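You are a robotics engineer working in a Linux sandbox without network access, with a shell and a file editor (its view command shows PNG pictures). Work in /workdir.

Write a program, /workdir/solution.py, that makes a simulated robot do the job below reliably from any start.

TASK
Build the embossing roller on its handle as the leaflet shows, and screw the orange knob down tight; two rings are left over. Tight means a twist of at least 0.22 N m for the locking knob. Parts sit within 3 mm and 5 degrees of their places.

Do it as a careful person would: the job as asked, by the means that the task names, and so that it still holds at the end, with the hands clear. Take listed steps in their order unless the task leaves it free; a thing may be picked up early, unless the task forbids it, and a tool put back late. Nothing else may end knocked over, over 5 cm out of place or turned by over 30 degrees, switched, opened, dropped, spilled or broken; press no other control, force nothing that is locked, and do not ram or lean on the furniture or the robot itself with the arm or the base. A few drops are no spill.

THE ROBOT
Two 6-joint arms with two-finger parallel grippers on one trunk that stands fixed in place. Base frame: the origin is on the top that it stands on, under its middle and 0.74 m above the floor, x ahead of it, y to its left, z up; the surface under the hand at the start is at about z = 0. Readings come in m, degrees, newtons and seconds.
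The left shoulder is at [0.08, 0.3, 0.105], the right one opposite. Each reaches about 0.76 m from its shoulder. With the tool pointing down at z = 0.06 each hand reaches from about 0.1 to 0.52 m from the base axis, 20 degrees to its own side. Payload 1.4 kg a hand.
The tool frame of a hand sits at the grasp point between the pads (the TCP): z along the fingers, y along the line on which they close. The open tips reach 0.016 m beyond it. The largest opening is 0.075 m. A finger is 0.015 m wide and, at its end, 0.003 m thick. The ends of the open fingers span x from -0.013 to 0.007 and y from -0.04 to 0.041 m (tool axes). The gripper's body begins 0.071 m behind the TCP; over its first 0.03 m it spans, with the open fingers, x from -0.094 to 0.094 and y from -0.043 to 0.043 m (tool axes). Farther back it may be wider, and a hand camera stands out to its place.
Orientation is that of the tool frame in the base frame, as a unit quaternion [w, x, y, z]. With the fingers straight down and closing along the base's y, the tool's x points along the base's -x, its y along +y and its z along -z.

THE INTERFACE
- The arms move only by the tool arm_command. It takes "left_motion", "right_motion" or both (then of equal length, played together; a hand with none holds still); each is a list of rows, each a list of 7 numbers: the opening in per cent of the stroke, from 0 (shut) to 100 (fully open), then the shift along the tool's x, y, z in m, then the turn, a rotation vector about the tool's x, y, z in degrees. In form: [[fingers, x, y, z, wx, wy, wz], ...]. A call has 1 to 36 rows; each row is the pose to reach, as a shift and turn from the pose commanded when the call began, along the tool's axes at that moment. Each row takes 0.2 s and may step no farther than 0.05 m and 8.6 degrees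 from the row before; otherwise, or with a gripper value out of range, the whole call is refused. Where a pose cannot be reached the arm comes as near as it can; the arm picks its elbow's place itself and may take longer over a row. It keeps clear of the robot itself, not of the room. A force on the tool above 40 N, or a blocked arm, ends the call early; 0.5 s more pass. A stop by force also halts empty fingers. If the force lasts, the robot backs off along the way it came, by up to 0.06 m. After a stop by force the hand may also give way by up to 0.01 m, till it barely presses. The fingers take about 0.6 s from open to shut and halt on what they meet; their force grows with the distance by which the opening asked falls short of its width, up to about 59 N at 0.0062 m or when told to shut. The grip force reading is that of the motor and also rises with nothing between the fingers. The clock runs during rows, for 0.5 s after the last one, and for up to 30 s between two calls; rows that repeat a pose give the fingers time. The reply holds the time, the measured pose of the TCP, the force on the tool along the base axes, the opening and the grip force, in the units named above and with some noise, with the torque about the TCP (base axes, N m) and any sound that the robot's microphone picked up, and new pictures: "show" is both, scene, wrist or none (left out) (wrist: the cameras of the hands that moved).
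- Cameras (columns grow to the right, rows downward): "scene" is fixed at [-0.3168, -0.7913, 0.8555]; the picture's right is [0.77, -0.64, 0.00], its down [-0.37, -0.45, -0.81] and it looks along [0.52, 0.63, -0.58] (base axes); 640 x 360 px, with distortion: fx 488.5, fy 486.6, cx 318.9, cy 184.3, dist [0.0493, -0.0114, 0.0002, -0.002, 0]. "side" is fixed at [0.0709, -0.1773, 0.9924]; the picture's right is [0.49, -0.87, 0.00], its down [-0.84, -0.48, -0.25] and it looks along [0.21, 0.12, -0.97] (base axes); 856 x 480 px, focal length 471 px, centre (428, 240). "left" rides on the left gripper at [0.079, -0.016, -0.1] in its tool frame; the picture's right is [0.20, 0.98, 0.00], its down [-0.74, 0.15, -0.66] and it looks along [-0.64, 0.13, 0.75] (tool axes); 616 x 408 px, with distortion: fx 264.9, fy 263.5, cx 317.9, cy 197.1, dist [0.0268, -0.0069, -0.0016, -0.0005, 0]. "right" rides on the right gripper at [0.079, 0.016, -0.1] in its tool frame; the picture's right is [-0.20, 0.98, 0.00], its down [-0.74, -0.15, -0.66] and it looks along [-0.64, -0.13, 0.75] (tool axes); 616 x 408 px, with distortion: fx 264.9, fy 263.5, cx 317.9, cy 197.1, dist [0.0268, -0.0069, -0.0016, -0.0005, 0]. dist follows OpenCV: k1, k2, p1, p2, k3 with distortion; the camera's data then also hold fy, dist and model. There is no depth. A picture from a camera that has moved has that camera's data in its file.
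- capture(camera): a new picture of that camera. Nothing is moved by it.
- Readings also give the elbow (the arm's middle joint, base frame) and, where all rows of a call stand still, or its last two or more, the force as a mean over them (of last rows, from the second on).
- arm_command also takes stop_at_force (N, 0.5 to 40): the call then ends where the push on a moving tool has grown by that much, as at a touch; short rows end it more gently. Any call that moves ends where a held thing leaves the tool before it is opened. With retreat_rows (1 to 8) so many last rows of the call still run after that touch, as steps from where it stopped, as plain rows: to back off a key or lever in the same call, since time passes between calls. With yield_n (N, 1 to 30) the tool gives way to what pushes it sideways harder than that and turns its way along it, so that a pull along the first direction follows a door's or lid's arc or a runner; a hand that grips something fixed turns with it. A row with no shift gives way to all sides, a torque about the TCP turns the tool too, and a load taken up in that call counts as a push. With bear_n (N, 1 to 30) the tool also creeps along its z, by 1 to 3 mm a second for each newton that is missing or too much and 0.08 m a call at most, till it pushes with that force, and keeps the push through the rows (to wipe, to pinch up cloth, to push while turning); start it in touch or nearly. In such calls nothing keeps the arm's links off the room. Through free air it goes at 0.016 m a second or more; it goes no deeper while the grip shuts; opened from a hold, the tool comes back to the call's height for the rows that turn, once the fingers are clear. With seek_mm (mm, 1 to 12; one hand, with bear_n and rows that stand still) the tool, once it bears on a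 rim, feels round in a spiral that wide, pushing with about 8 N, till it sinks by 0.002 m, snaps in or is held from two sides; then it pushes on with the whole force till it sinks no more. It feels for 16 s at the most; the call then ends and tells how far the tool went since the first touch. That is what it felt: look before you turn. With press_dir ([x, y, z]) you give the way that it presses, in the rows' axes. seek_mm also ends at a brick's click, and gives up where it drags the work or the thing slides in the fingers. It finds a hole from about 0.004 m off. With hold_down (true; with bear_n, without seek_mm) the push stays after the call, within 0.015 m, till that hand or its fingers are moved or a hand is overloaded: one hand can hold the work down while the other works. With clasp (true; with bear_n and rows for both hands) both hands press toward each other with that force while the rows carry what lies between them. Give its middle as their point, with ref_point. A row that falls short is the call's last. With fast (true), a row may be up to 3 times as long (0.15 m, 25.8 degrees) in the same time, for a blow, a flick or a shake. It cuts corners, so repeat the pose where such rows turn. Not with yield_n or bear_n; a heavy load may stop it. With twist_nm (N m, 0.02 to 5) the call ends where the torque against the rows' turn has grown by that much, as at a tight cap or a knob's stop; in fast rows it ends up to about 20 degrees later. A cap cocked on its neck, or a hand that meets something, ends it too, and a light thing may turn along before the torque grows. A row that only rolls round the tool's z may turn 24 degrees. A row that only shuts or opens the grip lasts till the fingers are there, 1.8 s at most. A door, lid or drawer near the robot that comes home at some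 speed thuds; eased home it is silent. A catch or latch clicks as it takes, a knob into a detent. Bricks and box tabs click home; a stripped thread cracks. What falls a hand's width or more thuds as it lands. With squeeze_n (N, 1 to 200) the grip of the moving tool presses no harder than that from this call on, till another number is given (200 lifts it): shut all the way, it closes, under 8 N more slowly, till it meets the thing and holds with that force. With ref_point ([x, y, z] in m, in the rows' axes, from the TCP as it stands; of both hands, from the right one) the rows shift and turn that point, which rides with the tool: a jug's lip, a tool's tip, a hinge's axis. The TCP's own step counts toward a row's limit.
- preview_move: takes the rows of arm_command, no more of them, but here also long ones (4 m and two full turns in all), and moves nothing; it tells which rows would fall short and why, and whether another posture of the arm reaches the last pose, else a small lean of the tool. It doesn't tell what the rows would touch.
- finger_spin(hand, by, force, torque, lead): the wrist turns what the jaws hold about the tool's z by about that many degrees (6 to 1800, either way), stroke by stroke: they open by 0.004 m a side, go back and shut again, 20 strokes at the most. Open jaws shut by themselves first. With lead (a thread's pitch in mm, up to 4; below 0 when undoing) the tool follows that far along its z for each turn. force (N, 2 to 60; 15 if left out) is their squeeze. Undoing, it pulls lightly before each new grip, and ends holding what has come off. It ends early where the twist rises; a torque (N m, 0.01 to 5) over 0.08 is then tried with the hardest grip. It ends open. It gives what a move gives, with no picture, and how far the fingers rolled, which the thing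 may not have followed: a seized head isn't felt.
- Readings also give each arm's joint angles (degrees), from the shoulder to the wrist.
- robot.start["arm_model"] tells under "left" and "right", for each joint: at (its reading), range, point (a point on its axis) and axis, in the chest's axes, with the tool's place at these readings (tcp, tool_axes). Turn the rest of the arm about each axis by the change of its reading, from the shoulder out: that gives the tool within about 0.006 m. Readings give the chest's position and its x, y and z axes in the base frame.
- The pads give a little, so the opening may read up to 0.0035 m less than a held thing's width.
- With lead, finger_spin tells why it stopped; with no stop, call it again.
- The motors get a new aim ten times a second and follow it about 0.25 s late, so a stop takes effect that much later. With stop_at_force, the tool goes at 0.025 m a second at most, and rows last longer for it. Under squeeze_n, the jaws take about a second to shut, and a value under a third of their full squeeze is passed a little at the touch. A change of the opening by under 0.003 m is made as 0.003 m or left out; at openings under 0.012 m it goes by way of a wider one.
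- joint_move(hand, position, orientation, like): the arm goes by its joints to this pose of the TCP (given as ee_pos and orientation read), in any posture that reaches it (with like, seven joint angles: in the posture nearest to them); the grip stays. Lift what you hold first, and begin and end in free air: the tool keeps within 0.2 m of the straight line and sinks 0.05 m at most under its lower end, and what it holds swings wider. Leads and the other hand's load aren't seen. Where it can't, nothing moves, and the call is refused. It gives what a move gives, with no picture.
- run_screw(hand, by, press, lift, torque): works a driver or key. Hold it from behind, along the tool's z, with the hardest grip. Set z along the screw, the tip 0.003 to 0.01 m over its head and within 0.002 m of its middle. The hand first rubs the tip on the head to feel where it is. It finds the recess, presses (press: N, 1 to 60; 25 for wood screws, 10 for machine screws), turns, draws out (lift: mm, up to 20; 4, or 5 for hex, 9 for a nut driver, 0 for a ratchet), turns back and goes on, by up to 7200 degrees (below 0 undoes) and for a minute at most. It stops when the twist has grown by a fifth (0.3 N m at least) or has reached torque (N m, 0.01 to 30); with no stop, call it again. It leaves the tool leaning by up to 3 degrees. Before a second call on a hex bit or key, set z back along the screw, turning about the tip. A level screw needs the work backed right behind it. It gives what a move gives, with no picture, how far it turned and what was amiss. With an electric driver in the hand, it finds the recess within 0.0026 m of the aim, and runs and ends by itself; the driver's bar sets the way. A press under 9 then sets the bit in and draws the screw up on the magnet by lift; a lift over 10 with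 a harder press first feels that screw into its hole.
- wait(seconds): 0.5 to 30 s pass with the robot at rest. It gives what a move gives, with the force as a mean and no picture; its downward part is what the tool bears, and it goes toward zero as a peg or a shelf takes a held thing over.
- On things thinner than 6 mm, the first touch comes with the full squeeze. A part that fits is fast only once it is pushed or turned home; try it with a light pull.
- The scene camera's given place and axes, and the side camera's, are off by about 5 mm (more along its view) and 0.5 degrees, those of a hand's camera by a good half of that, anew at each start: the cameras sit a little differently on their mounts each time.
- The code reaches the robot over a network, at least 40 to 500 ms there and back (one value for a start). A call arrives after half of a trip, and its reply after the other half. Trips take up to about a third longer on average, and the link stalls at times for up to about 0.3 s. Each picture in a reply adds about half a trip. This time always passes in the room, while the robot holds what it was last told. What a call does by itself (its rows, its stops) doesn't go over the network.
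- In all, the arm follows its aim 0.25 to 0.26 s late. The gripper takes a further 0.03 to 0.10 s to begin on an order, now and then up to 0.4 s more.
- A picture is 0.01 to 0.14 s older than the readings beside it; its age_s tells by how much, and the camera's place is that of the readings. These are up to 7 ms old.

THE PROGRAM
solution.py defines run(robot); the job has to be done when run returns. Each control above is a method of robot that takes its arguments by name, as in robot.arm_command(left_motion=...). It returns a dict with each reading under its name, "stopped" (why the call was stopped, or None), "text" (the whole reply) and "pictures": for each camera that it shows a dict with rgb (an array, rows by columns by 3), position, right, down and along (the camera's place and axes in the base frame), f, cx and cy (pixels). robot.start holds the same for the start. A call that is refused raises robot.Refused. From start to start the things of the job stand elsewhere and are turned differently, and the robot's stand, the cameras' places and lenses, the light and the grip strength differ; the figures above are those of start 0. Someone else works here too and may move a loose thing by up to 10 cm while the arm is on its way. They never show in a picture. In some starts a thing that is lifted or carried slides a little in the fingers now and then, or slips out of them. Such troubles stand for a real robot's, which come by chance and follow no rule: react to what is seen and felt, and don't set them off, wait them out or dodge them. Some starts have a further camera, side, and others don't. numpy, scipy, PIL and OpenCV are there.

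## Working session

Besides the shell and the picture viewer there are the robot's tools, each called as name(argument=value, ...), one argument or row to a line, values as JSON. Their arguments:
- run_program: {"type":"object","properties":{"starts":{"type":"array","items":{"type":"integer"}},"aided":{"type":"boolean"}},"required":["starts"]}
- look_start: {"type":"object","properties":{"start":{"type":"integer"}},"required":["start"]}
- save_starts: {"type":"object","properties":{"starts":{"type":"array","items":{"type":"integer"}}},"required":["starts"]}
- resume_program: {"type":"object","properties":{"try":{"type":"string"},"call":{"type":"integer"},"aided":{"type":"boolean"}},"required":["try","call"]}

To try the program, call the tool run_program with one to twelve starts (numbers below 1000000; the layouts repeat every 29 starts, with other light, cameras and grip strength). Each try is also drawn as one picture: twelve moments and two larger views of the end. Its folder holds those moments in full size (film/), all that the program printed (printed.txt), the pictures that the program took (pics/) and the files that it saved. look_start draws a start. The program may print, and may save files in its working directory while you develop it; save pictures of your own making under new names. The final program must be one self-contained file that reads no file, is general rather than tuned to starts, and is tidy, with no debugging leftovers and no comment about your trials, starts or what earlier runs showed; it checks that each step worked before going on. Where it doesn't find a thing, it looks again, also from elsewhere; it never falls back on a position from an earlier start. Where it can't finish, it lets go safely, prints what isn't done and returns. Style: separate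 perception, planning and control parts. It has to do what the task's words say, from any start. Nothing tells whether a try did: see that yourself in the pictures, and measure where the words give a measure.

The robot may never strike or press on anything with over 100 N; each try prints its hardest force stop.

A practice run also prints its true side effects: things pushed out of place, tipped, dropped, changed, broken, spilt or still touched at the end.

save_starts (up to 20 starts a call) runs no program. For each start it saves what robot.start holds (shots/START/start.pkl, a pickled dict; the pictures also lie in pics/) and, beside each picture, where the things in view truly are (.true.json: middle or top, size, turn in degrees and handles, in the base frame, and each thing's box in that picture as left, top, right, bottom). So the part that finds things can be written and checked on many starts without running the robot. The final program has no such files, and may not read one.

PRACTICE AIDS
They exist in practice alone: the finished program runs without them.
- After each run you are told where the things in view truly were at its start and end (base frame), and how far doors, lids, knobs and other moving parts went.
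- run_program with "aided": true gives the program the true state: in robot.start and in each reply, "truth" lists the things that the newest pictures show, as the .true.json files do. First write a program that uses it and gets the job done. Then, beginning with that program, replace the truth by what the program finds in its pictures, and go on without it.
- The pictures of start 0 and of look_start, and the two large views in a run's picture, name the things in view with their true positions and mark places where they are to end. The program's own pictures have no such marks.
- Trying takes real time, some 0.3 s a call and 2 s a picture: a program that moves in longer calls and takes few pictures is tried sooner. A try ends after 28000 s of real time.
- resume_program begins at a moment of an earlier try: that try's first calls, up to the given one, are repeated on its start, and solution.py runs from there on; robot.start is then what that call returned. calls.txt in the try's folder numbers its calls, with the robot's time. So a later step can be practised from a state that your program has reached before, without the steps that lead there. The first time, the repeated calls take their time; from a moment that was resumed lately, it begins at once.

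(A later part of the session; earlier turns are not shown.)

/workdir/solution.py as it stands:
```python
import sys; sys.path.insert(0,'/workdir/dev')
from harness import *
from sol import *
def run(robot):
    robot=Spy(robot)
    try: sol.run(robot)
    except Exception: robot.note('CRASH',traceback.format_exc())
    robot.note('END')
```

```bash
cd /workdir; cat src/25_close.py src/30_planning.py
```

```text
def facing(view, point):
    """The level direction that runs across the line of sight to a point."""
    return unit(np.cross(UP, point - view.position))


def summit(values, score):
    """Where a sampled score peaks, between the samples."""
    weight = np.maximum(score - score.max() + 0.12 * abs(score.max()), 0) + 1e-12
    weight *= np.abs(values - values[score.argmax()]) < 6 * (values[1] - values[0])
    return np.average(values, 0, weight)


def top_middle(view, kind, guess):
    """The middle of a part's top, at the height of a guess near it; None if it isn't there."""
    pixel = knob_middle(view, guess) if kind == "knob" else bore_middle(view, guess)
    return None if pixel is None else view.at_height(pixel, guess[2])


def rod_offset(view, tip, lowest):
    """How far the rod's tip lies to the side of a guess, as this view has it; None if unseen."""
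    across = facing(view, tip)
    drops = np.arange(0.003, min(max(tip[2] - lowest, 0.012), 0.05), 0.0005)
    offsets = np.arange(-0.022, 0.022, 0.00025)
    radius, blur = round(ROD_RADIUS / 0.00025), max(2, round(np.linalg.norm(tip - view.position) / 0.06))
    best = 0.0, None
    for lean in np.linspace(-0.06, 0.06, 9):
        points = tip - drops[:, None, None] * UP + (offsets + lean * drops[:, None])[..., None] * across
        colour = view.sample(view.project(points))
        level = np.log(colour + 20)
        edge = np.tanh(np.linalg.norm(np.roll(level, blur, 1) - np.roll(level, -blur, 1), axis=-1) / 0.5)
        tinted = np.clip(np.ptp(colour, axis=-1) / (colour.max(-1) + 20) / 0.15 - 1.5, 0, 1).mean(0)
        edge = edge.mean(0)
        score = np.sqrt(np.roll(edge, radius) * np.roll(edge, -radius))
        score *= 1 - np.convolve(tinted, np.full(2 * radius - 7, 1 / (2 * radius - 7)), "same")
        inner = slice(2 * radius, -2 * radius)
        if score[inner].max() > best[0]:
            best = score[inner].max(), summit(offsets[inner], score[inner])
    note("rod_offset", best[0], best[1])  #dev
    return best[1] * across if best[0] > 0.2 else None


def fit_outline(view, mask, outline, outward, reach=0.014):
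    """The shift, across the line of sight and upward, that lays an outline on a mask's edge; None if none does."""
    steps = np.arange(-reach, reach, 0.00025)
    across = facing(view, outline.mean(0))
    shifts = (steps[:, None, None] * across + steps[:, None] * UP)[:, :, None]
    score = np.mean([view.sample(view.project(outline - depth * outward + shifts), mask).mean(-1) * np.sign(depth)
                     for depth in (-0.0015, -0.0005, 0.0005, 0.0015)], 0) * 2
    note("fit_outline", score.max(), summit(steps, score.max(1)), summit(steps, score.max(0)))  #dev
    if score.max() < 0.3:
        return None
    return summit(steps, score.max(1)) * across + summit(steps, score.max(0)) * UP


def finger_offset(view, position, axes, width):
    """How far another hand's near finger lies from where its readings have it; None if unseen."""
    side = np.sign((view.position - position) @ axes[:, 1]) * (width / 2 + 0.002)
    corners = np.array([[-0.0255, side, -0.008], [-0.004, side, 0.016], [0.007, side, 0.016], [0.007, side, 0.003]])
    along = np.linspace(0.1, 0.9, 12)[:, None]
    outline = np.concatenate([a + along * (b - a) for a, b in zip(corners, corners[1:])])
    outward = np.repeat(np.cross(unit(np.diff(corners, axis=0)), [0, 1, 0]), len(along), 0)
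    value = view.image.max(-1)
    over_finger = position + np.linspace([-0.03, side, -0.015], [0.01, side, -0.015], 30) @ axes.T
    darkness = np.clip((np.percentile(view.sample(view.project(over_finger), value), 30) + 28 - value) / 22, 0, 1)
    return fit_outline(view, darkness, position + outline @ axes.T, outward @ axes.T)


def part_offset(view, kind, foot):
    """How far a coloured part's foot lies from a guess, in a view from the side; None if unseen."""
    shape, across, mask = KINDS[kind], facing(view, foot), coloured(view.image, kind)
    along = np.linspace(0, 1, 8)[:, None]
    halves = []
    for side in (-1, 1):
        flank = side * (shape.radius - 0.0004) * across + (0.3 + 0.45 * along) * min(shape.height, 0.014) * UP
        angles = side * np.radians(30 + 32 * along)
        rim = shape.face * (np.sin(angles) * across + np.cos(angles) * np.cross(UP, across))
        halves.append((foot + np.r_[flank, rim], np.repeat([side * across, -UP], len(along), 0)))
    offset = fit_outline(view, mask, *map(np.concatenate, zip(*halves)))
    if offset is None:
        return None
    each = [fit_outline(view, mask, outline + offset, outward, 0.004) for outline, outward in halves]
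    return offset if each[0] is None or each[1] is None else offset + np.mean(each, 0)


def knob_gap(view, seat):
    """How far the knob's foot stands over the top of the finished stack, `seat`; None if unseen."""
    offset = part_offset(view, "knob", seat + 0.007 * UP)
    if offset is None:
        return None
    lower, upper, top = LEAFLET_ORDER[-3:]
    across = facing(view, seat)
    angles = np.radians(np.linspace(-35, 35, 15))[:, None]
    seam = (seat + offset * [1, 1, 0] - (KINDS[top].height + KINDS[upper].height) * UP
            + KINDS[upper].radius * (np.sin(angles) * across + np.cos(angles) * np.cross(UP, across)))
    steps = np.arange(-0.009, 0.009, 0.00025)
    contrast = coloured(view.image, upper) - coloured(view.image, lower)
    lines = seam + steps[:, None, None] * UP
    score = np.mean([view.sample(view.project(lines + rise * UP), contrast).mean(-1) * np.sign(rise)
                     for rise in (-0.002, -0.001, 0.001, 0.002)], 0)
    note("seam", score.max(), summit(steps, score))  #dev
    return 0.007 + offset[2] - summit(steps, score) if score.max() > 0.4 else None


def ring_on_rod(view, kind, seat):
    """Whether a ring lies on the rod with its foot at `seat`: its face then hides the rod there."""
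    strip = seat + (KINDS[kind].height / 2 - 0.0025) * UP + np.linspace(-0.01, 0.01, 21)[:, None] * facing(view, seat)
    pixels = view.project(strip)
    brightness = view.sample(pixels).max(-1)
    note("ring_on_rod", kind, view.sample(pixels, coloured(view.image, kind)).mean(), np.percentile(brightness, 10) / np.percentile(brightness, 90))  #dev
    white_on_collar = KINDS[kind].hue is None and seat[2] < COLLAR_TOP + 0.001
    if white_on_collar and np.percentile(brightness, 10) < 0.85 * np.percentile(brightness, 90):
        return False
    return view.sample(pixels, coloured(view.image, kind)).mean() > 0.7


# ======================================================================= planning

HOVER = 0.055           # from here the hand comes straight down on a part
ROOM = 0.025            # kept between a travelling arm and everything else
CRUISE = 0.07           # the least height of a travelling hand
SWEEP_STEP = 2.5        # between the postures of a stroke about the rod
LEAFLET_GAP = 0.145     # the leaflet's foot stands this far behind the rod
LEAFLET_LEAN = 0.5
NEXT_KIT = 0.405        # the letter tiles of the next workplace begin this far left of the rod
PARKED = (-25, 0.23, 0.2, 16)   # heading, radius, height and pitch about the arm's base
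WAYPOINTS = ((0.2, 0.1, 5), (0.2, 0.2, 15), (0.28, 0.1, 28), (0.28, 0.18, 28), (0.3, 0.27, 30),
             (0.36, 0.1, 30), (0.36, 0.18, 30), (0.36, 0.28, 36), (0.44, 0.14, 32))     # the same, at any heading
SIDESTEPS = np.array([[15, 0, 0, 0, 0, 0], [0, 10, -10, 0, 0, 0], [15, 10, -10, 0, 0, 0], [-15, 10, -10, 0, 0, 0]])


@dataclass(eq=False)
class Part:
    kind: str
    place: np.ndarray


@dataclass
class Grasp:
    body: Body
    heading: float
    pitch: float
    cost: float

    @property
    def axes(self):
        return hand_axes(self.heading, self.pitch)

    def position(self, place, lift=0.0):
        """The TCP that has the fingertips `lift` over the table on both sides of a part."""
        pad_middle = 0.00016 * (34 - self.pitch) * turn([0, 0, self.heading])[:, 0]
        return np.r_[place[:2], lift] - pad_middle - self.axes @ FINGERTIP

    def posture(self, place, lift, slack=1.5):
        return self.body.solve(self.position(place, lift), self.axes, slack=slack)


def opening_for(kind):
    return 2 * KINDS[kind].radius + 0.02


def hand_spheres(opening):
    """Spheres (x, y, z, radius) that cover fingers, gripper, wrist and camera, in tool axes."""
    spheres = []
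    for z, front, thickness in ((0.013, -0.006, 0.003), (0.005, -0.014, 0.004), (-0.005, -0.025, 0.006),
                                (-0.017, -0.038, 0.009), (-0.031, -0.055, 0.016), (-0.052, -0.097, 0.0235)):
        radius = max(thickness / 2, 0.003)
        for x in np.linspace(0.007 - radius, front + radius, 2 + int(-front / 0.02)):
            spheres += [(x, sign * (opening / 2 + thickness - radius), z, radius) for sign in (-1, 1)]
    spheres += [(x, y, -0.074, 0.014) for x in (-0.081, -0.057, -0.033, -0.008) for y in (-0.029, 0, 0.029)]
    spheres += [(-0.045, 0, -0.11, 0.035), (-0.045, 0, -0.15, 0.035), (-0.085, 0, -0.166, 0.04),
                (-0.045, 0, -0.2, 0.04), (0.02, 0, -0.113, 0.02), (0.055, 0, -0.111, 0.02),
                (0.085, 0.016, -0.107, 0.018), (0.085, -0.016, -0.107, 0.018)]
    return np.array(spheres)


def arm_spheres(body, postures, opening):
    """Centres and radii of spheres over the hand and, last, ten over the forearm and upper arm."""
    position, axes, joints, _ = body.chain.frames(np.atleast_2d(postures) + body.offsets)
    hand = hand_spheres(opening)
    along = np.linspace(0, 1, 5)[:, None]
    links = [joints[:, None, i] * (1 - along) + joints[:, None, i - 1] * along for i in (3, 2)]
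    centres = np.concatenate([position[:, None] + hand[:, :3] @ axes.transpose(0, 2, 1), *links], 1)
    return centres, np.r_[hand[:, 3], np.full(10, 0.045)]


def sphere_gap(centres, radii, others, other_radii):
    distance = np.linalg.norm(centres[:, :, None] - others[:, None], axis=-1)
    return (distance - radii[:, None] - other_radii).min((1, 2))


class Table:
    """What stands on the table, and ways round it."""

    def __init__(self, bodies):
        self.bodies = bodies
        self.rod = None
        self.parts = []
        self.stack = []
        self.failures = []      # grasps that came to nothing, each with its place

    def other(self, body):
        return next(other for other in self.bodies if other is not body)

    @property
    def stack_top(self):
        return COLLAR_TOP + sum(KINDS[kind].height for kind in self.stack)

    def columns(self, without=None):
        """Upright cylinders (x, y, radius, bottom, top): trunk, arms' feet, stand, handle, tiles and parts."""
        columns = [(0, 0, 0.06, 0, 0.04), (0, 0, 0.03, 0, 1.0)]
        columns += [(*body.chain.base, 0.055, 0, 0.12) for body in self.bodies]
        columns += [(self.rod[0], self.rod[1] + y, 0.036, 0, 0.005) for y in (-0.017, 0.017)]
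        columns += [(*self.rod, 0.037, 0, 0.036), (*self.rod, 0.016, 0, COLLAR_TOP), (*self.rod, 0.007, 0, ROD_TOP)]
        columns += [(self.rod[0] + x, self.rod[1] + NEXT_KIT, 0.028, 0, 0.024) for x in np.arange(-0.12, 0.1, 0.03)]
        if self.stack:
            columns.append((*self.rod, 0.0235, COLLAR_TOP, self.stack_top))
        columns += [(*part.place, KINDS[part.kind].radius, 0, KINDS[part.kind].height)
                    for part in self.parts if part is not without]
        return np.array(columns)

    def clearance(self, body, postures, opening, without=None, other=None):
        """The least gap at each posture between the arm and all but the table top."""
        centres, radii = arm_spheres(body, postures, opening)
        hand, columns = centres[:, :-10], self.columns(without)
        beside = np.linalg.norm(centres[:, :-5, None, :2] - columns[:, :2], axis=-1) - columns[:, 2]
        above = np.maximum(centres[:, :-5, None, 2] - columns[:, 4], columns[:, 3] - centres[:, :-5, None, 2])
        distance = np.hypot(np.maximum(beside, 0), np.maximum(above, 0)) + np.minimum(np.maximum(beside, above), 0)
        before_leaflet = self.rod[0] + LEAFLET_GAP + LEAFLET_LEAN * hand[..., 2] - hand[..., 0]
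        gaps = [(distance.min(2) - radii[:-5]).min(1), (before_leaflet - radii[:-10]).min(1),
                sphere_gap(hand, radii[:-10], centres[:, -4:], radii[-4:])]
        if other is not None:
            gaps.append(sphere_gap(centres, radii, *other))
        return np.min(gaps, 0)

    def route(self, body, start, goal, opening, other):
        """Postures from start to goal with straight joint moves between them, as roomy as can be had."""
        lattice = [body.polar(heading, *rest) for rest in WAYPOINTS for heading in range(-45, 91, 15)]
        sidesteps = [end + sign * step for end in (start, goal) for sign in (-1, 1) for step in SIDESTEPS]
        nodes = np.array([start, goal] + [q for q in lattice + sidesteps if q is not None and body.chain.slack(q) > 1])
        for room in (ROOM, 0.6 * ROOM, 0.3 * ROOM):
            path = self.search(body, nodes, opening, other, room)
            if path:
                return list(nodes[path[1:]])
        raise Unfinished(f"no free way for the {body.side} arm")

    def search(self, body, nodes, opening, other, room):
        """The shortest free path from the first node to the second, as indices; None if there is none."""
        places = body.pose(nodes)[0]
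        end_gaps = self.clearance(body, nodes[:2], opening, other=other)

        def free(postures):
            at = body.pose(postures)[0]
            away = np.linalg.norm(at[:, None] - places[:2], axis=-1)
            gap = np.minimum((end_gaps + 0.15 * away).min(1), room) - 0.003
            height = np.minimum((places[:2, 2] + 0.15 * away).min(1), CRUISE) - 0.003
            return (self.clearance(body, postures, opening, other=other) > gap) & (at[:, 2] > height)

        def length(i, j):
            return np.linalg.norm(places[i] - places[j]) + 0.001 * np.linalg.norm(nodes[i] - nodes[j])

        def passable(i, j):
            return free(np.linspace(nodes[i], nodes[j], int(length(i, j) / 0.02) + 3)).all()

        usable, done = np.flatnonzero(free(nodes)), set()
        queue = [(0.0, 0.0, [0])]
        while queue:
            _, cost, path = heapq.heappop(queue)
            here = path[-1]
            if here in done or (here and not passable(path[-2], here)):
                continue
            if here == 1:
                return path
            done.add(here)
            for there in set(usable) - done:
                total = cost + length(here, there) + 0.05
                heapq.heappush(queue, (total + length(there, 1), total, path + [there]))
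        return None

    def rod_pitch(self, body):
        """The least pitch at which a hand can hold a part over the rod; None if it is too much."""
        above = np.r_[self.rod, ROD_TOP + 0.045]
        for pitch in range(28, 39, 2):
            if body.solve(above, hand_axes(body.chain.heading(above), pitch), slack=2.5) is not None:
                return pitch
        return None

    def shoulder_gap(self, body, posture):
        """How far the robot's own readings put the hand from the other arm's shoulder, which it shuns."""
        centres, radii = arm_spheres(body, posture - body.offsets, STROKE)
        return np.min(np.linalg.norm(centres[0, :-10, :2] - self.other(body).chain.base, axis=1) - radii[:-10])

    def discredit(self, grasp, place):
        """What a grasp costs for being like those that have failed."""
        return sum(0.7 + (abs(grasp.heading - failed.heading) < 25) for failed, where in self.failures
                   if failed.body is grasp.body and np.linalg.norm(place - where) < 0.04)

    def grasp(self, body, part, pitches, least_gap=0.005):
        """The best way for one arm to take a part at one of these pitches; None if there is none."""
        other = self.other(body)
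        centres, radii = arm_spheres(other, other.polar(*PARKED), STROKE)
        parked, options = (centres, radii + 0.02), []
        for pitch in pitches:
            for swing in range(-90, 91, 10):
                grasp = Grasp(body, body.chain.heading(part.place) + swing, pitch, 0.0)
                ends = [grasp.posture(part.place, lift, slack=4) for lift in (0, HOVER)]
                if ends[0] is None or ends[1] is None or grasp.posture(part.place, HOVER + 0.03, slack=-20) is None:
                    continue
                gap = self.clearance(body, np.linspace(*ends, 4), opening_for(part.kind), part, parked).min()
                if gap > least_gap:
                    reach = np.linalg.norm(part.place - body.chain.base)
                    grasp.cost = ((swing / 60) ** 2 + abs(pitch - pitches[0]) / 20 + (abs(reach - 0.35) / 0.2) ** 2
                                  + 150 * max(0.018 - gap, 0) + 80 * max(0.095 - self.shoulder_gap(body, ends[0]), 0)
                                  + self.discredit(grasp, part.place))
                    options.append(grasp)
        return min(options, key=lambda grasp: grasp.cost, default=None)

    def grasp_for_rod(self, part):
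        """The best grasp with which the part can go straight onto the rod; None if there is none."""
        least = [(body, self.rod_pitch(body)) for body in self.bodies]
        options = [self.grasp(body, part, range(pitch, 39, 5)) for body, pitch in least if pitch]
        return min(filter(None, options), key=lambda grasp: grasp.cost, default=None)

    def any_grasp(self, part):
        options = [self.grasp(body, part, range(28, -9, -6), 0.0) for body in self.bodies]
        return min(filter(None, options), key=lambda grasp: grasp.cost, default=None)

    def free_spot(self, body, pitch, kind):
        """An open place before the stand for this hand to set a part down, and how it reaches there."""
        columns = self.columns()
        spots = [self.rod + radius * turn([0, 0, angle])[:2, 0]
                 for radius in (0.12, 0.15, 0.18, 0.21) for angle in range(100, 261, 10)]

        def crowding(spot):
            room = np.min(np.linalg.norm(columns[:, :2] - spot, axis=1) - columns[:, 2])
            return 40 * max(0.075 - room, 0) + 2 * abs(spot[1])

        options = []
        for spot in sorted(spots, key=crowding):
            part = Part(kind, spot)
            if (there := self.grasp(body, part, [pitch])) and (again := self.grasp_for_rod(part)):
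                options.append((crowding(spot) + there.cost + again.cost, part, there))
            if len(options) > 5:
                break
        if not options:
            raise Unfinished("no room to set a part down")
        return min(options, key=lambda option: option[0])[1:]

    def watch(self, holder, spheres):
        """The roomiest posture from which the other hand's camera sees the rod's tip from the holder's side."""
        helper, options = self.other(holder), []
        for angle in (90, 100, 110, 80):
            grasp = Grasp(helper, holder.chain.heading(self.rod) + np.sign(holder.chain.base[1]) * angle, 30, 0.0)
            posture = grasp.posture(self.rod - 0.14 * turn([0, 0, grasp.heading])[:2, 0], 0.18)
            if posture is not None:
                way = np.linspace(helper.polar(*PARKED), posture, 20)
                options.append((min(self.clearance(helper, way, STROKE, other=spheres).min(), 0.7 * ROOM), posture))
        return max(options, key=lambda option: option[0], default=(0, None))[1]

    def sweep(self, body, middle, height, pitch):
        """Evenly spaced postures, clockwise, that turn a hand about the rod as far as it can go."""
        heading = body.chain.heading(middle)
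        halves = []
        for sign in (1, -1):
            halves.append([])
            for swing in np.arange(0, 60, SWEEP_STEP):
                grasp = Grasp(body, heading + sign * swing, pitch, 0.0)
                if grasp.posture(middle, height + 0.006, slack=3) is None:
                    break
                halves[-1].append(grasp.posture(middle, height, slack=0))
        if min(map(len, halves)) < 6:
            raise Unfinished(f"the {body.side} hand can't turn about the rod")
        return np.array(halves[0][::-1] + halves[1][1:]), len(halves[0]) - 1
```

```bash
cd /workdir; cat dev/build.py dev/ed.py dev/summ.py; ls dev; ls runs | tail -30; grep -n -E "stroke|tighten|sweep|knob gap|KNOB" runs/027_start310/dev.txt | cut -c1-200
```

```text
import sys,glob,re
src=''.join(open(f).read() for f in sorted(glob.glob('/workdir/src/*.py')))
final=''.join(l for l in src.splitlines(True) if not l.rstrip().endswith('#dev')).rstrip()+'\n'
hook='''
def note(*a): pass
def keep(*a): pass
def spy_truth(*a): pass
def ck(): pass
import traceback
'''
open('/workdir/dev/sol.py','w').write(src+hook)
open('/workdir/dev/final.py','w').write(final)
if len(sys.argv)>1:
    if sys.argv[1]=='final': open('/workdir/solution.py','w').write(final)
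    else: open('/workdir/solution.py','w').write("import sys; sys.path.insert(0,'/workdir/dev')\nfrom harness import *\nfrom sol import *\n"+open(sys.argv[1]).read())
def sub(p,a,b):
    p='/workdir/src/'+p; s=open(p).read(); assert s.count(a)==1,(p,a,s.count(a)); open(p,'w').write(s.replace(a,b))
def between(p,a,b,new):
    p='/workdir/src/'+p; s=open(p).read(); i=s.index(a); j=s.index(b,i) if b else len(s); open(p,'w').write(s[:i]+new+s[j:])
H,G,P,C,Q,A,J='00_head.py','10_geometry.py','20_perception.py','25_close.py','30_planning.py','40_control.py','50_job.py'
import sys,glob,re
for d in sorted(d for p in sys.argv[1:] for d in glob.glob(f'/workdir/runs/{p}*')):
    L=open(d+'/dev.txt').read().split('\n'); out=[]; strokes=0; tight=[]; sh=0; tz=0; maxF=0
    for l in L:
        m=re.match(r'\[(\d+) t\d+\] (.*)',l)
        if not m: continue
        n,l=m.groups(); w=l.split()
        if l.startswith('pick'):
            x=re.findall(r'-?\d+\.?\d*(?:e-?\d+)?',l); out.append(f"{w[1][:4]}{'L' if 'left' in l else 'R'}"+(f'(s{float(x[2]):.0f}p{x[3]}c{float(x[4]):.1f})' if float(x[4])>1.5 else '')); sh=tz=0
        elif l.startswith('touch z'): tz+=1
        elif l.startswith('shift'): sh+=1
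        elif l.startswith('MOUNTED'): out[-1]+=f':{tz}/{sh}'
        elif l.startswith('stroke'): strokes+=1
        elif l.startswith('tighten'): tight.append(w[1])
        elif l.startswith(('knob gap','final gap')): out.append(f'gap{w[2][:6]}')
        elif l.startswith('set down'): out.append('setdown')
        elif l.startswith('parts'): out.append(f"parts{l.count('(')}")
        elif 'reply' in l:
            if 'torque grew' not in l: out.append(f'<{n}:'+re.sub(r'reply: arm_command |the commanded pose.*|stopped in ','',l).strip()[:70]+'>')
        elif re.match('[A-Z]{3}',l) and not l.startswith('CHECK'): out.append(f'<{n}:{l[:22]}>')
    print(d.split('/')[-1],' '.join(out),'strokes',strokes,'tight',len(tight),*tight[-3:])
__pycache__
a.png
an1.py
an10.py
an11.py
an12.py
an13.py
an14.py
an15.py
an16.py
an17.py
an2.py
an3.py
an4.py
an5.py
an6.py
an7.py
an8.py
an9.py
build.py
casts.pkl
common.py
ctl.py
e1.py
e2.py
e3.py
e4.py
e5.py
e6.py
e7.py
e8.py
e9.py
e_1.py
e_10.py
e_2.py
e_3.py
e_4.py
e_5.py
e_6.py
e_7.py
e_8.py
e_9.py
ed.py
final.py
full.py
harness.py
kin.py
kv.py
m.png
m2.png
mont.py
per.py
sol.py
solution_024.py
solution_026.py
src_bak_021
src_bak_023
summ.py
t1.py
t10.py
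t11.py
t12.py
t13.py
t14.py
t15.py
t16.py
t17.py
t2.py
t3.py
t4.py
t5.py
t6.py
t7.py
t8.py
t9.py
z1.py
z10.py
z11.py
z12.py
z13.py
z14.py
z15.py
z16.py
z2.py
z3.py
z4.py
z5.py
z6.py
z7.py
z8.py
z9.py
023_start96
023_start99
024_start203
024_start205
024_start207
024_start209
024_start212
024_start215
024_start218
024_start220
024_start222
024_start226
024_start228
024_start231
025_start220
025_start231
026_start291
026_start293
026_start295
026_start297
026_start298
026_start300
026_start301
026_start303
026_start308
026_start310
026_start314
026_start317
027_start308
027_start310
547:[495 t951] knob gap 0.00988 ([([0.385, -0.01, 0.207], 0, -139.0)], [([0.385, -0.01, 0.103], 0, -90.0)])
549:[496 t956] sweep 47 23
550:[501 t975] stroke False 0.09 0.035 [-2.3 -3.3 -0.7] [ 0.4 -1.8  3.8]
551:[505 t990] stroke False 0.07 0.035 [-2.3 -4.1  0. ] [ 1.3 -2.3  4.5]
552:[509 t1006] stroke False 0.07 0.0353 [-1.8 -3.   0.4] [ 0.8 -4.3  5.2]
553:[513 t1022] stroke False 0.09 0.035 [-1.6 -4.5 -0.8] [ 2.  -4.2  6.1]
554:[517 t1037] stroke False 0.07 0.035 [-2.2 -3.8  0.5] [ 0.4 -3.   4.1]
555:[521 t1053] stroke False 0.07 0.035 [-1.7 -4.2  0.1] [ 0.3 -4.3  5.4]
556:[525 t1068] stroke False 0.11 0.035 [-1.2 -1.6 -0.3] [ 0.8 -0.9  4.2]
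557:[529 t1084] stroke False 0.07 0.035 [-1.9 -3.8 -0.3] [ 0.5 -2.1  4.3]
558:[533 t1100] stroke False 0.08 0.035 [-2.1 -3.3 -0.3] [ 0.8 -4.   4.9]
559:[537 t1115] stroke False 0.03 0.0347 [-1.  -4.2 -0.3] [ 1.2 -4.   4.5]
560:[541 t1131] stroke False 0.04 0.035 [-2.  -2.7 -0.2] [ 0.1 -4.6  5.2]
561:[545 t1146] stroke False 0.08 0.035 [-2.8 -3.5 -0.4] [ 0.6 -1.9  4.1]
562:[549 t1162] stroke False 0.06 0.035 [-1.6 -2.6 -0.4] [ 0.6 -1.3  3.6]
563:[553 t1177] stroke False 0.07 0.035 [-2.  -3.4 -0.5] [-0.2 -3.8  4.4]
564:[557 t1193] stroke False 0.09 0.0347 [-1.9 -3.8  0.7] [ 2.1 -4.3  5.7]
565:[561 t1208] stroke False 0.09 0.035 [-1.3 -3.2  0.1] [-0.4 -3.7  4.5]
566:[565 t1223] stroke False 0.08 0.035 [-2.7 -4.   0.2] [ 0.3 -3.9  5.3]
567:[569 t1239] stroke False 0.06 0.035 [-3.4 -4.2 -0.2] [-0.7 -2.9  4.7]
569:[573 t1257] stroke True -0.04 0 [ 1.4  0.6 -0.1] [12.6  0.6 11.4]
570:[578 t1268] tighten 0.21 0.035 [2.5 1.1 5.2] [-0.8  1.3  1.6]
571:[579 t1269] tighten 0.56 0.0347 [2.8 0.6 5. ] [-1.3  1.8  1.6]
```

```bash
cd /workdir; ls runs/026_start310 runs/027_start310 runs/027_start310/* | head -60; cat runs/026_start310/printed.txt; tail -60 runs/026_start310/calls.txt | cut -c1-220
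```

```text
runs/027_start310/calls.txt
runs/027_start310/ck_111.pkl
runs/027_start310/ck_159.pkl
runs/027_start310/ck_213.pkl
runs/027_start310/ck_252.pkl
runs/027_start310/ck_304.pkl
runs/027_start310/ck_34.pkl
runs/027_start310/ck_343.pkl
runs/027_start310/ck_384.pkl
runs/027_start310/ck_422.pkl
runs/027_start310/ck_460.pkl
runs/027_start310/dev.txt
runs/027_start310/film.png
runs/027_start310/printed.txt
runs/027_start310/solution.py

runs/026_start310:
calls.txt
film.png
printed.txt
solution.py

runs/027_start310:
calls.txt
ck_111.pkl
ck_159.pkl
ck_213.pkl
ck_252.pkl
ck_304.pkl
ck_34.pkl
ck_343.pkl
ck_384.pkl
ck_422.pkl
ck_460.pkl
dev.txt
film.png
keep
printed.txt
solution.py

runs/027_start310/keep:
0034_survey.pkl
0036_hover_spacer.pkl
0047_low_spacer.pkl
0049_low_spacer.pkl
0063_hover_zigzag.pkl
0075_low_zigzag.pkl
0087_low_zigzag.pkl
0089_low_zigzag.pkl
0092_high_zigzag.pkl
0097_own_zigzag.pkl
0100_own_zigzag.pkl
0114_hover_spacer.pkl
0125_low_spacer.pkl
0135_low_spacer.pkl
0137_low_spacer.pkl
0140_high_spacer.pkl
0145_own_spacer.pkl
0148_own_spacer.pkl
0162_hover_stitch.pkl
Starting this step anew: no knob is to be seen on the table.
Starting this step anew: no knob is to be seen on the table.
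Stopped: no knob is to be seen on the table. Not done: knob.
769 1655.5 s arm_command
770 1658.8 s arm_command
771 1659.7 s arm_command
772 1662.1 s arm_command
773 1663.0 s arm_command
774 1667.0 s arm_command
775 1667.9 s arm_command
776 1672.8 s arm_command
777 1673.7 s arm_command
778 1676.1 s arm_command
779 1677.0 s arm_command
780 1682.3 s arm_command
781 1685.5 s arm_command
782 1686.4 s arm_command
783 1689.6 s arm_command
784 1690.5 s arm_command
785 1693.8 s arm_command
786 1694.6 s arm_command
787 1697.5 s arm_command
788 1698.4 s arm_command
789 1701.6 s arm_command
790 1702.5 s arm_command
791 1705.4 s arm_command
792 1706.3 s arm_command
793 1709.5 s arm_command
794 1710.4 s arm_command
795 1712.8 s arm_command
796 1713.8 s arm_command
797 1717.8 s arm_command
798 1718.7 s arm_command
799 1723.5 s arm_command
800 1724.4 s arm_command
801 1726.8 s arm_command
802 1727.7 s arm_command
803 1730.1 s arm_command
804 1733.3 s arm_command
805 1734.2 s arm_command
806 1737.4 s arm_command
807 1738.3 s arm_command
808 1741.5 s arm_command
809 1742.4 s arm_command
810 1744.8 s arm_command
811 1745.7 s arm_command
812 1748.6 s arm_command
813 1749.4 s arm_command
814 1752.7 s arm_command
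815 1753.6 s arm_command
816 1756.8 s arm_command
817 1757.7 s arm_command
818 1760.1 s arm_command
819 1761.0 s arm_command
820 1765.1 s arm_command
821 1765.9 s arm_command
822 1770.8 s arm_command
823 1771.7 s arm_command
824 1774.1 s arm_command
825 1775.0 s arm_command
826 1778.9 s arm_command
827 1780.0 s arm_command
828 1782.3 s arm_command
```

```bash
cd /workdir; for d in runs/022* runs/023* runs/025* runs/027*; do echo "== $d $(grep -E 'sweep' $d/dev.txt | cut -d']' -f2)"; grep -E "stroke|tighten|KNOB" $d/dev.txt | awk '/stroke True/{p=1} {a[NR]=$0} END{for(i=1;i<=NR;i++) if(a[i]~/stroke True/){s=i;break}; for(i=s-1;i<=NR;i++) print a[i]}' | cut -d']' -f2- | cut -c1-90; done 2>/dev/null | head -220
```

```text
== runs/022_start100  sweep 33 16
 stroke False 0.08 0.0347
 stroke True 0.28 0.0349
 tighten 0.32
 tighten 0.34
 tighten 0.38
 tighten 0.43
 tighten 0.51
 tighten 0.53
 tighten 0.62
== runs/022_start50  sweep 33 16
 stroke False 0.06 0.0349
 stroke True 0.64 0.0349
 tighten 0.46
 tighten 0.64
== runs/022_start61  sweep 35 17
 stroke False 0.15 0.0347
 stroke True -0.03 0.0348
 tighten 0.3
 tighten 0.36
 tighten 0.39
 tighten 0.46
 tighten 0.5
 tighten 0.54
 tighten 0.59
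== runs/022_start67  sweep 47 23
 stroke False 0.07 0.0348
 stroke True 0.44 0.0346
 tighten 0.42
 tighten 0.54
 tighten 0.65
== runs/022_start78  sweep 47 23
 stroke False 0.06 0.0349
 stroke True 0.29 0.0346
 tighten 0.29
 tighten 0.31
 tighten 0.35
 tighten 0.39
 tighten 0.42
 tighten 0.44
 tighten 0.47
 tighten 0.37
 tighten 0.51
 tighten 0.57
== runs/022_start85  sweep 47 23
 stroke False 0.08 0.035
 stroke True -0.06 0.0348
 tighten 0.01
 tighten 0.04
 tighten 0.08
 tighten 0.08
 tighten 0.06
 tighten 0.1
 stroke False 0.1 0.0348
 stroke True -0.03 0.0348
 tighten 0.05
 tighten 0.01
 tighten 0.05
 tighten 0.1
 tighten 0.07
 tighten 0.03
 stroke False 0.03 0.0348
 stroke True -0.09 0.035
 tighten 0.01
 tighten 0.07
 tighten 0.08
 tighten 0.05
 tighten 0.07
 tighten 0.07
 stroke False 0.07 0.0345
 stroke True -0.05 0.035
 tighten 0.06
 tighten 0.06
 tighten 0.06
 tighten 0.06
 tighten 0.05
 tighten 0.06
 stroke False 0.06 0.0348
 stroke False 0.07 0.035
 stroke False 0.06 0.0348
 stroke False 0.1 0.035
 stroke False 0.06 0.035
 stroke True -0.06 0.0348
 tighten 0
 tighten 0.09
 tighten 0.06
 tighten 0.06
 tighten 0.06
 tighten 0.02
 stroke False 0.02 0.0348
 stroke True -0.09 0.0348
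 tighten 0.03
 tighten 0.03
 tighten 0.05
 tighten 0.03
 tighten 0.06
 tighten 0.07
 stroke False 0.07 0.0345
 stroke True 1.06 0.035
 tighten 0.42
 tighten 0.57
== runs/022_start86  sweep 35 17
 stroke False 0.07 0.0343
 stroke True 0.61 0.0346
 tighten 0.47
 tighten 0.66
== runs/022_start87  sweep 33 16
 stroke False 0.09 0.0347
 stroke True 0.49 0.035
 tighten 0.49
 tighten 0.56
== runs/022_start91  sweep 37 18
 stroke False 0.04 0.0348
 stroke True 0.39 0.035
 tighten 0.46
 tighten 0.55
 tighten 0.53
 tighten 0.57
== runs/022_start93  sweep 41 20
 stroke False 0.13 0.035
 stroke True 0.92 0.035
 tighten 0.52
 tighten 0.69
== runs/022_start94  sweep 47 23
 stroke False 0.06 0.035
 stroke True -0.07 0.0345
 tighten 0.47
 tighten 0.53
 tighten 0.54
 tighten 0.6
== runs/022_start97  sweep 37 18
 stroke False 0.06 0.0351
 stroke True 0.41 0.0349
 tighten 0.41
 tighten 0.55
 tighten 0.58
== runs/023_start101  sweep 33 16
 stroke False 0.08 0.0351
 stroke True 0.21 0.0351
 tighten 0.31
 tighten 0.39
 tighten 0.41
 tighten 0.48
 tighten 0.53
 tighten 0.6
== runs/023_start103  sweep 39 19
 stroke False 0.1 0.035
 stroke True 0.36 0.035
 tighten 0.45
 tighten 0.53
 tighten 0.53
 tighten 0.61
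== runs/023_start104  sweep 35 17
 stroke False 0.11 0.0351
 stroke True 0.23 0.0351
 tighten 0.25
 tighten 0.37
 tighten 0.47
 tighten 0.47
 tighten 0.57
== runs/023_start106  sweep 45 22
 stroke False 0.09 0.0352
 stroke True 0.27 0.0352
 tighten 0.42
 tighten 0.42
 tighten 0.49
 tighten 0.54
 tighten 0.55
 tighten 0.59
== runs/023_start109  sweep 35 17
 stroke False 0.19 0.035
 stroke True -0.03 0.0085
 tighten 0.31
 tighten 0.34
 tighten 0.39
 tighten 0.46
 tighten 0.51
 tighten 0.53
 tighten 0.59
== runs/023_start110  sweep 43 21
 stroke False 0.08 0.035
 stroke True -0.04 0.0007
 tighten 0.46
 tighten 0.53
 tighten 0.59
== runs/023_start112  sweep 37 18
 stroke False 0.07 0.0351
 stroke True 0.28 0.0351
 tighten 0.38
 tighten 0.44
 tighten 0.48
 tighten 0.52
 tighten 0.61
== runs/023_start113  sweep 38 19
 stroke False 0.16 0.0352
 stroke True -0.05 0.0076
 tighten 0.35
 tighten 0.41
 tighten 0.47
 tighten 0.49
 tighten 0.54
 tighten 0.64
== runs/023_start115  sweep 33 16
 stroke False 0.09 0.035
 stroke True 0.23 0.0353
 tighten 0.24
 tighten 0.27
 tighten 0.28
 tighten 0.33
 tighten 0.36
 tighten 0.38
 tighten 0.44
 tighten 0.48
 tighten 0.52
 tighten 0.57
== runs/023_start89  sweep 37 18
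 stroke False 0.09 0.0353
 stroke True 0.23 0.0353
 tighten 0.37
 tighten 0.37
```

```bash
cd /workdir; cat dev/full.py dev/harness.py; cat src/10_geometry.py | sed -n 1,125p
```

```text
def run(robot):
    robot=Spy(robot)
    try: sol.run(robot)
    except Exception: robot.note('CRASH',traceback.format_exc())
    robot.note('END')
import sys, os, pickle, time, traceback, numpy as np
sys.path.insert(0,'/workdir/dev')
import sol
np.set_printoptions(linewidth=200,suppress=True,precision=4)
class Spy:
    def __init__(s,robot,n=0):
        s._r=robot; s.n=n; s.start=robot.start; s.Refused=robot.Refused; s.truth={}; s.t=0; s.f=open('dev.txt','w'); s.last=robot.start; s.job=None
        sol.note=s.note; sol.keep=s.keep; sol.spy=s; sol.ck=lambda:ck(s,s.job); sol.spy_truth=lambda k:(true_of(s,k,[.38,0,.25]),true_of(s,'handle'))
    def note(s,*a):
        print(f'[{s.n} t{s.t:.0f}]',*[f'{x:.4g}' if isinstance(x,float) else x for x in a],file=s.f,flush=True)
    def keep(s,tag,obj):
        os.makedirs('keep',exist_ok=True)
        pickle.dump((obj,s.last.get('truth')),open(f'keep/{s.n:04d}_{tag}.pkl','wb'))
    def __reduce__(s): return (int,(s.n,))
    def __getattr__(s,name):
        f=getattr(s._r,name)
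        def call(**k):
            r=f(**k); s.n+=1; s.t=r.get('time',s.t); s.last=r
            extra=[l for l in r['text'].split('\n') if l and not l.startswith(('time','left_','right_','chest')) and 'joints allow' not in l]
            if extra or r.get('stopped'): s.note('   reply:',name,r.get('stopped'),extra)
            return r
        return call
def resume(robot,path):
    n=int(path.split('ck_')[1].split('.')[0]); robot=Spy(robot,n)
    x=pickle.load(open(path,'rb')); J=x[0] if isinstance(x,tuple) else x
    for a in J.arms: a.robot=robot
    robot.job=J
    return robot,x
def true_of(robot,name,near=None):
    T=[t for t in robot.last.get('truth',[]) if name in t['name']]
    if near is not None: T=sorted(T,key=lambda t:np.linalg.norm(np.array(t['centre'])-near))[:1]
    return [(t['centre'],t.get('tilt'),t.get('yaw')) for t in T]

def ck(robot,x): pickle.dump(x,open('ck_%d.pkl'%robot.n,'wb')); robot.note('CHECKPOINT')
# ======================================================================= geometry

JOINTS = [0, 1, 3, 4, 5, 6]     # the readings' third joint is a dummy
STROKE = 0.075
FINGERTIP = np.array([0.007, 0.0, 0.016])   # the fingers' lowest corner when pitched


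def unit(v):
    return v / np.linalg.norm(v, axis=-1, keepdims=True)


def turn(vector):
    return Rotation.from_rotvec(vector, degrees=True).as_matrix()


def turn_vector(matrix):
    return Rotation.from_matrix(matrix).as_rotvec(degrees=True)


def hand_axes(heading, pitch):
    """Tool axes: fingers leaning `pitch` from straight down toward `heading`, closing level."""
    return turn([0, 0, heading]) @ turn([0, -pitch, 0]) @ np.diag([-1.0, 1.0, -1.0])


class Chain:
    """Kinematics of one arm."""

    def __init__(self, start, side):
        model = start["arm_model"][side]
        chest, axes = np.array(start["chest position"]), np.array(start["chest axes"]).T
        self.home = np.array(model["at"])[JOINTS]
        self.limits = np.array(model["range"])[JOINTS]
        self.points = np.array(model["point"])[JOINTS] @ axes.T + chest
        self.axes = unit(np.array(model["axis"])[JOINTS] @ axes.T)
        self.tcp = axes @ model["tcp"] + chest
        self.tool = Rotation.from_matrix(axes @ np.array(model["tool_axes"]).T).as_matrix()
        self.base = self.points[0, :2]
        self.cross = np.array([np.cross(np.eye(3), axis) for axis in self.axes])

    def frames(self, q):
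        """TCP, tool axes, joint points and joint axes, for one or many postures."""
        angle = np.radians(q - self.home)[..., None, None]
        steps = np.eye(3) + np.sin(angle) * self.cross + (1 - np.cos(angle)) * (self.cross @ self.cross)
        axes = np.broadcast_to(np.eye(3), steps.shape[:-3] + (3, 3))
        shift = np.zeros(steps.shape[:-3] + (3,))
        points, directions = [], []
        for i in range(6):
            points.append(axes @ self.points[i] + shift)
            directions.append(axes @ self.axes[i])
            axes = axes @ steps[..., i, :, :]
            shift = points[-1] - axes @ self.points[i]
        return axes @ self.tcp + shift, axes @ self.tool, np.stack(points, -2), np.stack(directions, -2)

    def pose(self, q):
        return self.frames(q)[:2]

    def heading(self, point):
        return np.degrees(np.arctan2(point[1] - self.base[1], point[0] - self.base[0]))

    def solve(self, position, axes, seed=None):
        """The posture for a tool pose, regardless of joint limits; None if there is none."""
        q = self.home.copy() if seed is None else np.array(seed, float)
        if seed is None:
            q[0] += self.heading(position) * self.axes[0, 2]
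        for _ in range(40):
            at, tool, points, directions = self.frames(q)
            error = np.r_[position - at, 0.2 * np.radians(turn_vector(axes @ tool.T))]
            if np.linalg.norm(error) < 2e-5:
                return q
            jacobian = np.vstack([np.cross(directions, at - points).T, 0.2 * directions.T])
            step = np.degrees(np.linalg.solve(jacobian.T @ jacobian + 1e-5 * np.eye(6), jacobian.T @ error))
            q = q + step * min(1.0, 25 / max(np.abs(step).max(), 1e-9))
        return None

    def slack(self, q):
        """How far the posture is from the nearest joint limit."""
        return np.minimum(q - self.limits[:, 0], self.limits[:, 1] - q).min(-1)


class Body:
    """One arm as it truly is: the chain with its joint offsets, its camera's mount and colour cast."""
    cast = np.ones(3)  #dev

    def __init__(self, start, side):
        self.side = side
        self.chain = Chain(start, side)
        self.offsets = np.zeros(6)
        self.cast = np.ones(3)
        picture = start["pictures"][side]
        position, axes = self.chain.pose(self.chain.home)
        camera = Rotation.from_matrix(np.array([picture[k] for k in ("right", "down", "along")]).T)
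        self.given_mount = axes.T @ (picture["position"] - position), axes.T @ camera.as_matrix()
        self.mount = self.given_mount

    def correct(self, values):
        self.offsets = values[:6]
        self.mount = self.given_mount[0] + values[6:9], turn(values[9:12]) @ self.given_mount[1]

    def pose(self, q):
        return self.chain.pose(q + self.offsets)

    def camera(self, q):
        position, axes = self.pose(q)
        return position + axes @ self.mount[0], axes @ self.mount[1]

    def solve(self, position, axes, seed=None, slack=1.5):
        """The joint readings that put the hand at a true pose; None if out of reach."""
        q = self.chain.solve(position, axes, None if seed is None else seed + self.offsets)
        if q is None or self.chain.slack(q - self.offsets) < slack:
            return None
        return q - self.offsets

    def polar(self, heading, radius, height, pitch, swing=0.0, slack=1.5):
        """A posture given about the arm's own base; headings count toward the other arm."""
        sign = -np.sign(self.chain.base[1])
        angle = np.radians(heading * sign)
        position = np.r_[self.chain.base + radius * np.array([np.cos(angle), np.sin(angle)]), height]
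        return self.solve(position, hand_axes((heading + swing) * sign, pitch), slack=slack)
```

```bash
cd /workdir; head -5 runs/026_start310/calls.txt; awk '{d=$2-p; p=$2; printf "%s:%.1f ", $1, d}' runs/026_start310/calls.txt | tr ' ' '\n' | sed -n 440,660p | tr '\n' ' '; echo; echo; awk '{d=$2-p; p=$2; printf "%s:%.1f ", $1, d}' runs/027_start310/calls.txt | tr ' ' '\n' | sed -n 480,600p | tr '\n' ' '; sed -n 540,580p runs/027_start310/dev.txt | cut -c1-260
```

```text
1 2.6 s arm_command
2 3.5 s arm_command
3 6.8 s arm_command
4 7.6 s arm_command
5 10.8 s arm_command
440:3.2 441:0.9 442:2.4 443:3.1 444:1.0 445:1.1 446:1.1 447:1.1 448:1.0 449:1.1 450:1.1 451:1.0 452:1.1 453:0.9 454:2.4 455:0.9 456:2.5 457:5.5 458:0.9 459:4.9 460:1.7 461:3.0 462:0.9 463:1.0 464:3.3 465:0.9 466:0.9 467:1.5 468:1.2 469:1.1 470:1.1 471:1.0 472:1.1 473:0.9 474:5.0 475:4.0 476:1.2 477:5.9 478:2.1 479:6.0 480:1.3 481:5.9 482:2.1 483:6.1 484:1.2 485:5.9 486:2.1 487:6.5 488:1.3 489:5.9 490:2.1 491:6.2 492:1.3 493:5.9 494:2.1 495:6.1 496:1.3 497:5.8 498:2.1 499:6.6 500:1.3 501:5.9 502:2.0 503:6.1 504:1.3 505:5.9 506:2.1 507:6.1 508:1.2 509:5.9 510:2.1 511:6.1 512:1.3 513:5.9 514:2.2 515:6.1 516:1.3 517:5.9 518:2.3 519:6.2 520:1.3 521:6.0 522:2.3 523:6.1 524:1.2 525:6.0 526:2.4 527:6.1 528:1.2 529:5.7 530:2.1 531:6.1 532:1.3 533:6.1 534:2.2 535:6.1 536:1.3 537:5.9 538:2.1 539:6.0 540:1.3 541:5.9 542:2.1 543:6.2 544:1.2 545:5.9 546:2.1 547:6.1 548:1.3 549:5.8 550:2.3 551:6.6 552:1.3 553:5.1 554:1.4 555:1.3 556:1.3 557:1.3 558:1.2 559:1.3 560:1.9 561:1.4 562:1.5 563:2.1 564:3.2 565:1.2 566:1.7 567:1.5 568:1.2 569:1.3 570:1.3 571:1.3 572:1.3 573:1.3 574:1.7 575:0.9 576:1.5 577:2.5 578:3.1 579:1.3 580:1.7 581:1.5 582:1.3 583:1.3 584:1.3 585:1.3 586:1.3 587:1.3 588:1.4 589:1.5 590:3.5 591:1.5 592:2.8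 593:6.6 594:0.9 595:3.2 596:0.9 597:3.2 598:0.9 599:2.4 600:0.9 601:3.2 602:0.9 603:3.2 604:0.9 605:3.3 606:0.8 607:2.5 608:0.8 609:4.1 610:0.9 611:4.8 612:0.9 613:2.4 614:0.9 615:2.5 616:3.1 617:1.0 618:3.2 619:0.9 620:3.2 621:0.9 622:2.8 623:0.9 624:2.9 625:0.8 626:3.3 627:0.9 628:3.2 629:0.9 630:2.4 631:0.9 632:4.0 633:0.9 634:4.8 635:0.9 636:2.5 637:0.8 638:3.9 639:1.1 640:2.4 641:2.7 642:0.9 643:3.3 644:0.9 645:3.2 646:0.8 647:2.9 648:0.9 649:3.2 650:0.9 651:3.3 652:0.8 653:3.3 654:0.9 655:2.4 656:0.9 657:4.0 658:0.9 659:4.8 660:0.9 

480:0.8 481:4.9 482:1.7 483:3.1 484:0.9 485:0.9 486:3.4 487:0.9 488:0.9 489:1.6 490:1.0 491:1.1 492:1.0 493:1.1 494:1.1 495:0.9 496:5.0 497:4.1 498:1.3 499:5.8 500:2.1 501:6.1 502:1.3 503:5.9 504:2.1 505:6.0 506:1.3 507:5.9 508:2.0 509:6.1 510:1.7 511:5.9 512:2.5 513:6.1 514:1.3 515:5.8 516:2.3 517:6.1 518:1.3 519:5.9 520:2.1 521:6.6 522:1.2 523:5.9 524:2.1 525:6.0 526:1.7 527:5.9 528:2.1 529:6.1 530:1.3 531:5.9 532:2.2 533:6.1 534:1.3 535:5.9 536:2.1 537:6.1 538:1.2 539:5.9 540:2.5 541:6.1 542:1.3 543:5.8 544:2.1 545:6.1 546:1.3 547:6.0 548:2.0 549:6.1 550:1.3 551:5.9 552:2.1 553:6.1 554:1.5 555:5.8 556:2.3 557:6.1 558:1.3 559:5.9 560:2.1 561:6.0 562:1.3 563:5.9 564:2.1 565:6.1 566:1.3 567:5.8 568:2.3 569:6.1 570:1.3 571:5.8 572:2.5 573:8.2 574:1.5 575:5.6 576:0.9 577:1.9 578:1.3 579:1.3 580:1.0 581:1.5 582:2.7 583:4.4 584:0.8 585:1.5 586:5.0 587:1.1 [492 t948] sink 8.521 2.122 [1.9 3.  1.3]
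[493 t949] sink 11.36 4.808 [1.7 2.5 4.1]
[494 t950] sink 14.2 7.396 [0.9 2.7 4.4]
[495 t951] fit_outline 0.8164 -0.001497 0.004266
[495 t951] fit_outline 0.9064 0.0004903 -0.0001239
[495 t951] fit_outline 0.866 -0.0005165 -0.0002257
[495 t951] seam 0.9916 0.001211
[495 t951] knob gap 0.00988 ([([0.385, -0.01, 0.207], 0, -139.0)], [([0.385, -0.01, 0.103], 0, -90.0)])
[496 t956] move left err [-1.6292  0.1981 -0.4018] [-0.05 -0.09  0.14  0.2   0.28  0.15]
[496 t956] sweep 47 23
[501 t975] stroke False 0.09 0.035 [-2.3 -3.3 -0.7] [ 0.4 -1.8  3.8]
[505 t990] stroke False 0.07 0.035 [-2.3 -4.1  0. ] [ 1.3 -2.3  4.5]
[509 t1006] stroke False 0.07 0.0353 [-1.8 -3.   0.4] [ 0.8 -4.3  5.2]
[513 t1022] stroke False 0.09 0.035 [-1.6 -4.5 -0.8] [ 2.  -4.2  6.1]
[517 t1037] stroke False 0.07 0.035 [-2.2 -3.8  0.5] [ 0.4 -3.   4.1]
[521 t1053] stroke False 0.07 0.035 [-1.7 -4.2  0.1] [ 0.3 -4.3  5.4]
[525 t1068] stroke False 0.11 0.035 [-1.2 -1.6 -0.3] [ 0.8 -0.9  4.2]
[529 t1084] stroke False 0.07 0.035 [-1.9 -3.8 -0.3] [ 0.5 -2.1  4.3]
[533 t1100] stroke False 0.08 0.035 [-2.1 -3.3 -0.3] [ 0.8 -4.   4.9]
[537 t1115] stroke False 0.03 0.0347 [-1.  -4.2 -0.3] [ 1.2 -4.   4.5]
[541 t1131] stroke False 0.04 0.035 [-2.  -2.7 -0.2] [ 0.1 -4.6  5.2]
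[545 t1146] stroke False 0.08 0.035 [-2.8 -3.5 -0.4] [ 0.6 -1.9  4.1]
[549 t1162] stroke False 0.06 0.035 [-1.6 -2.6 -0.4] [ 0.6 -1.3  3.6]
[553 t1177] stroke False 0.07 0.035 [-2.  -3.4 -0.5] [-0.2 -3.8  4.4]
[557 t1193] stroke False 0.09 0.0347 [-1.9 -3.8  0.7] [ 2.1 -4.3  5.7]
[561 t1208] stroke False 0.09 0.035 [-1.3 -3.2  0.1] [-0.4 -3.7  4.5]
[565 t1223] stroke False 0.08 0.035 [-2.7 -4.   0.2] [ 0.3 -3.9  5.3]
[569 t1239] stroke False 0.06 0.035 [-3.4 -4.2 -0.2] [-0.7 -2.9  4.7]
[573 t1257]    reply: arm_command stopped in row 26 (right hand): the held thing left the tool; the commanded pose is now the measured one ['stopped in row 26 (right hand): the held thing left the tool; the commanded pose is now the measured one']
[573 t1257] stroke True -0.04 0 [ 1.4  0.6 -0.1] [12.6  0.6 11.4]
[578 t1268] tighten 0.21 0.035 [2.5 1.1 5.2] [-0.8  1.3  1.6]
[579 t1269] tighten 0.56 0.0347 [2.8 0.6 5. ] [-1.3  1.8  1.6]
[582 t1274] slide right err [ 1.1496  0.6544 -5.5445] F [2.8 2.  2.8]
[583 t1279] move right err [-0.2794  0.2949 -3.6961] [-0.    0.21  0.5  -0.24 -0.21 -0.27]
[583 t1279] close up right
[584 t1280] fit_outline 0.8667 -0.0008821 -0.004049
[584 t1280] fit_outline 0.8891 -0.0003374 0.0003331
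[584 t1280] fit_outline 0.9129 0.0001298 -4.632e-05
[584 t1280] seam 1 0.002058
[586 t1286] move right err [0.1845 0.5034 0.3374] [ 0.01  0.09 -0.16  0.15 -0.35 -0.66]
[587 t1287] END
```

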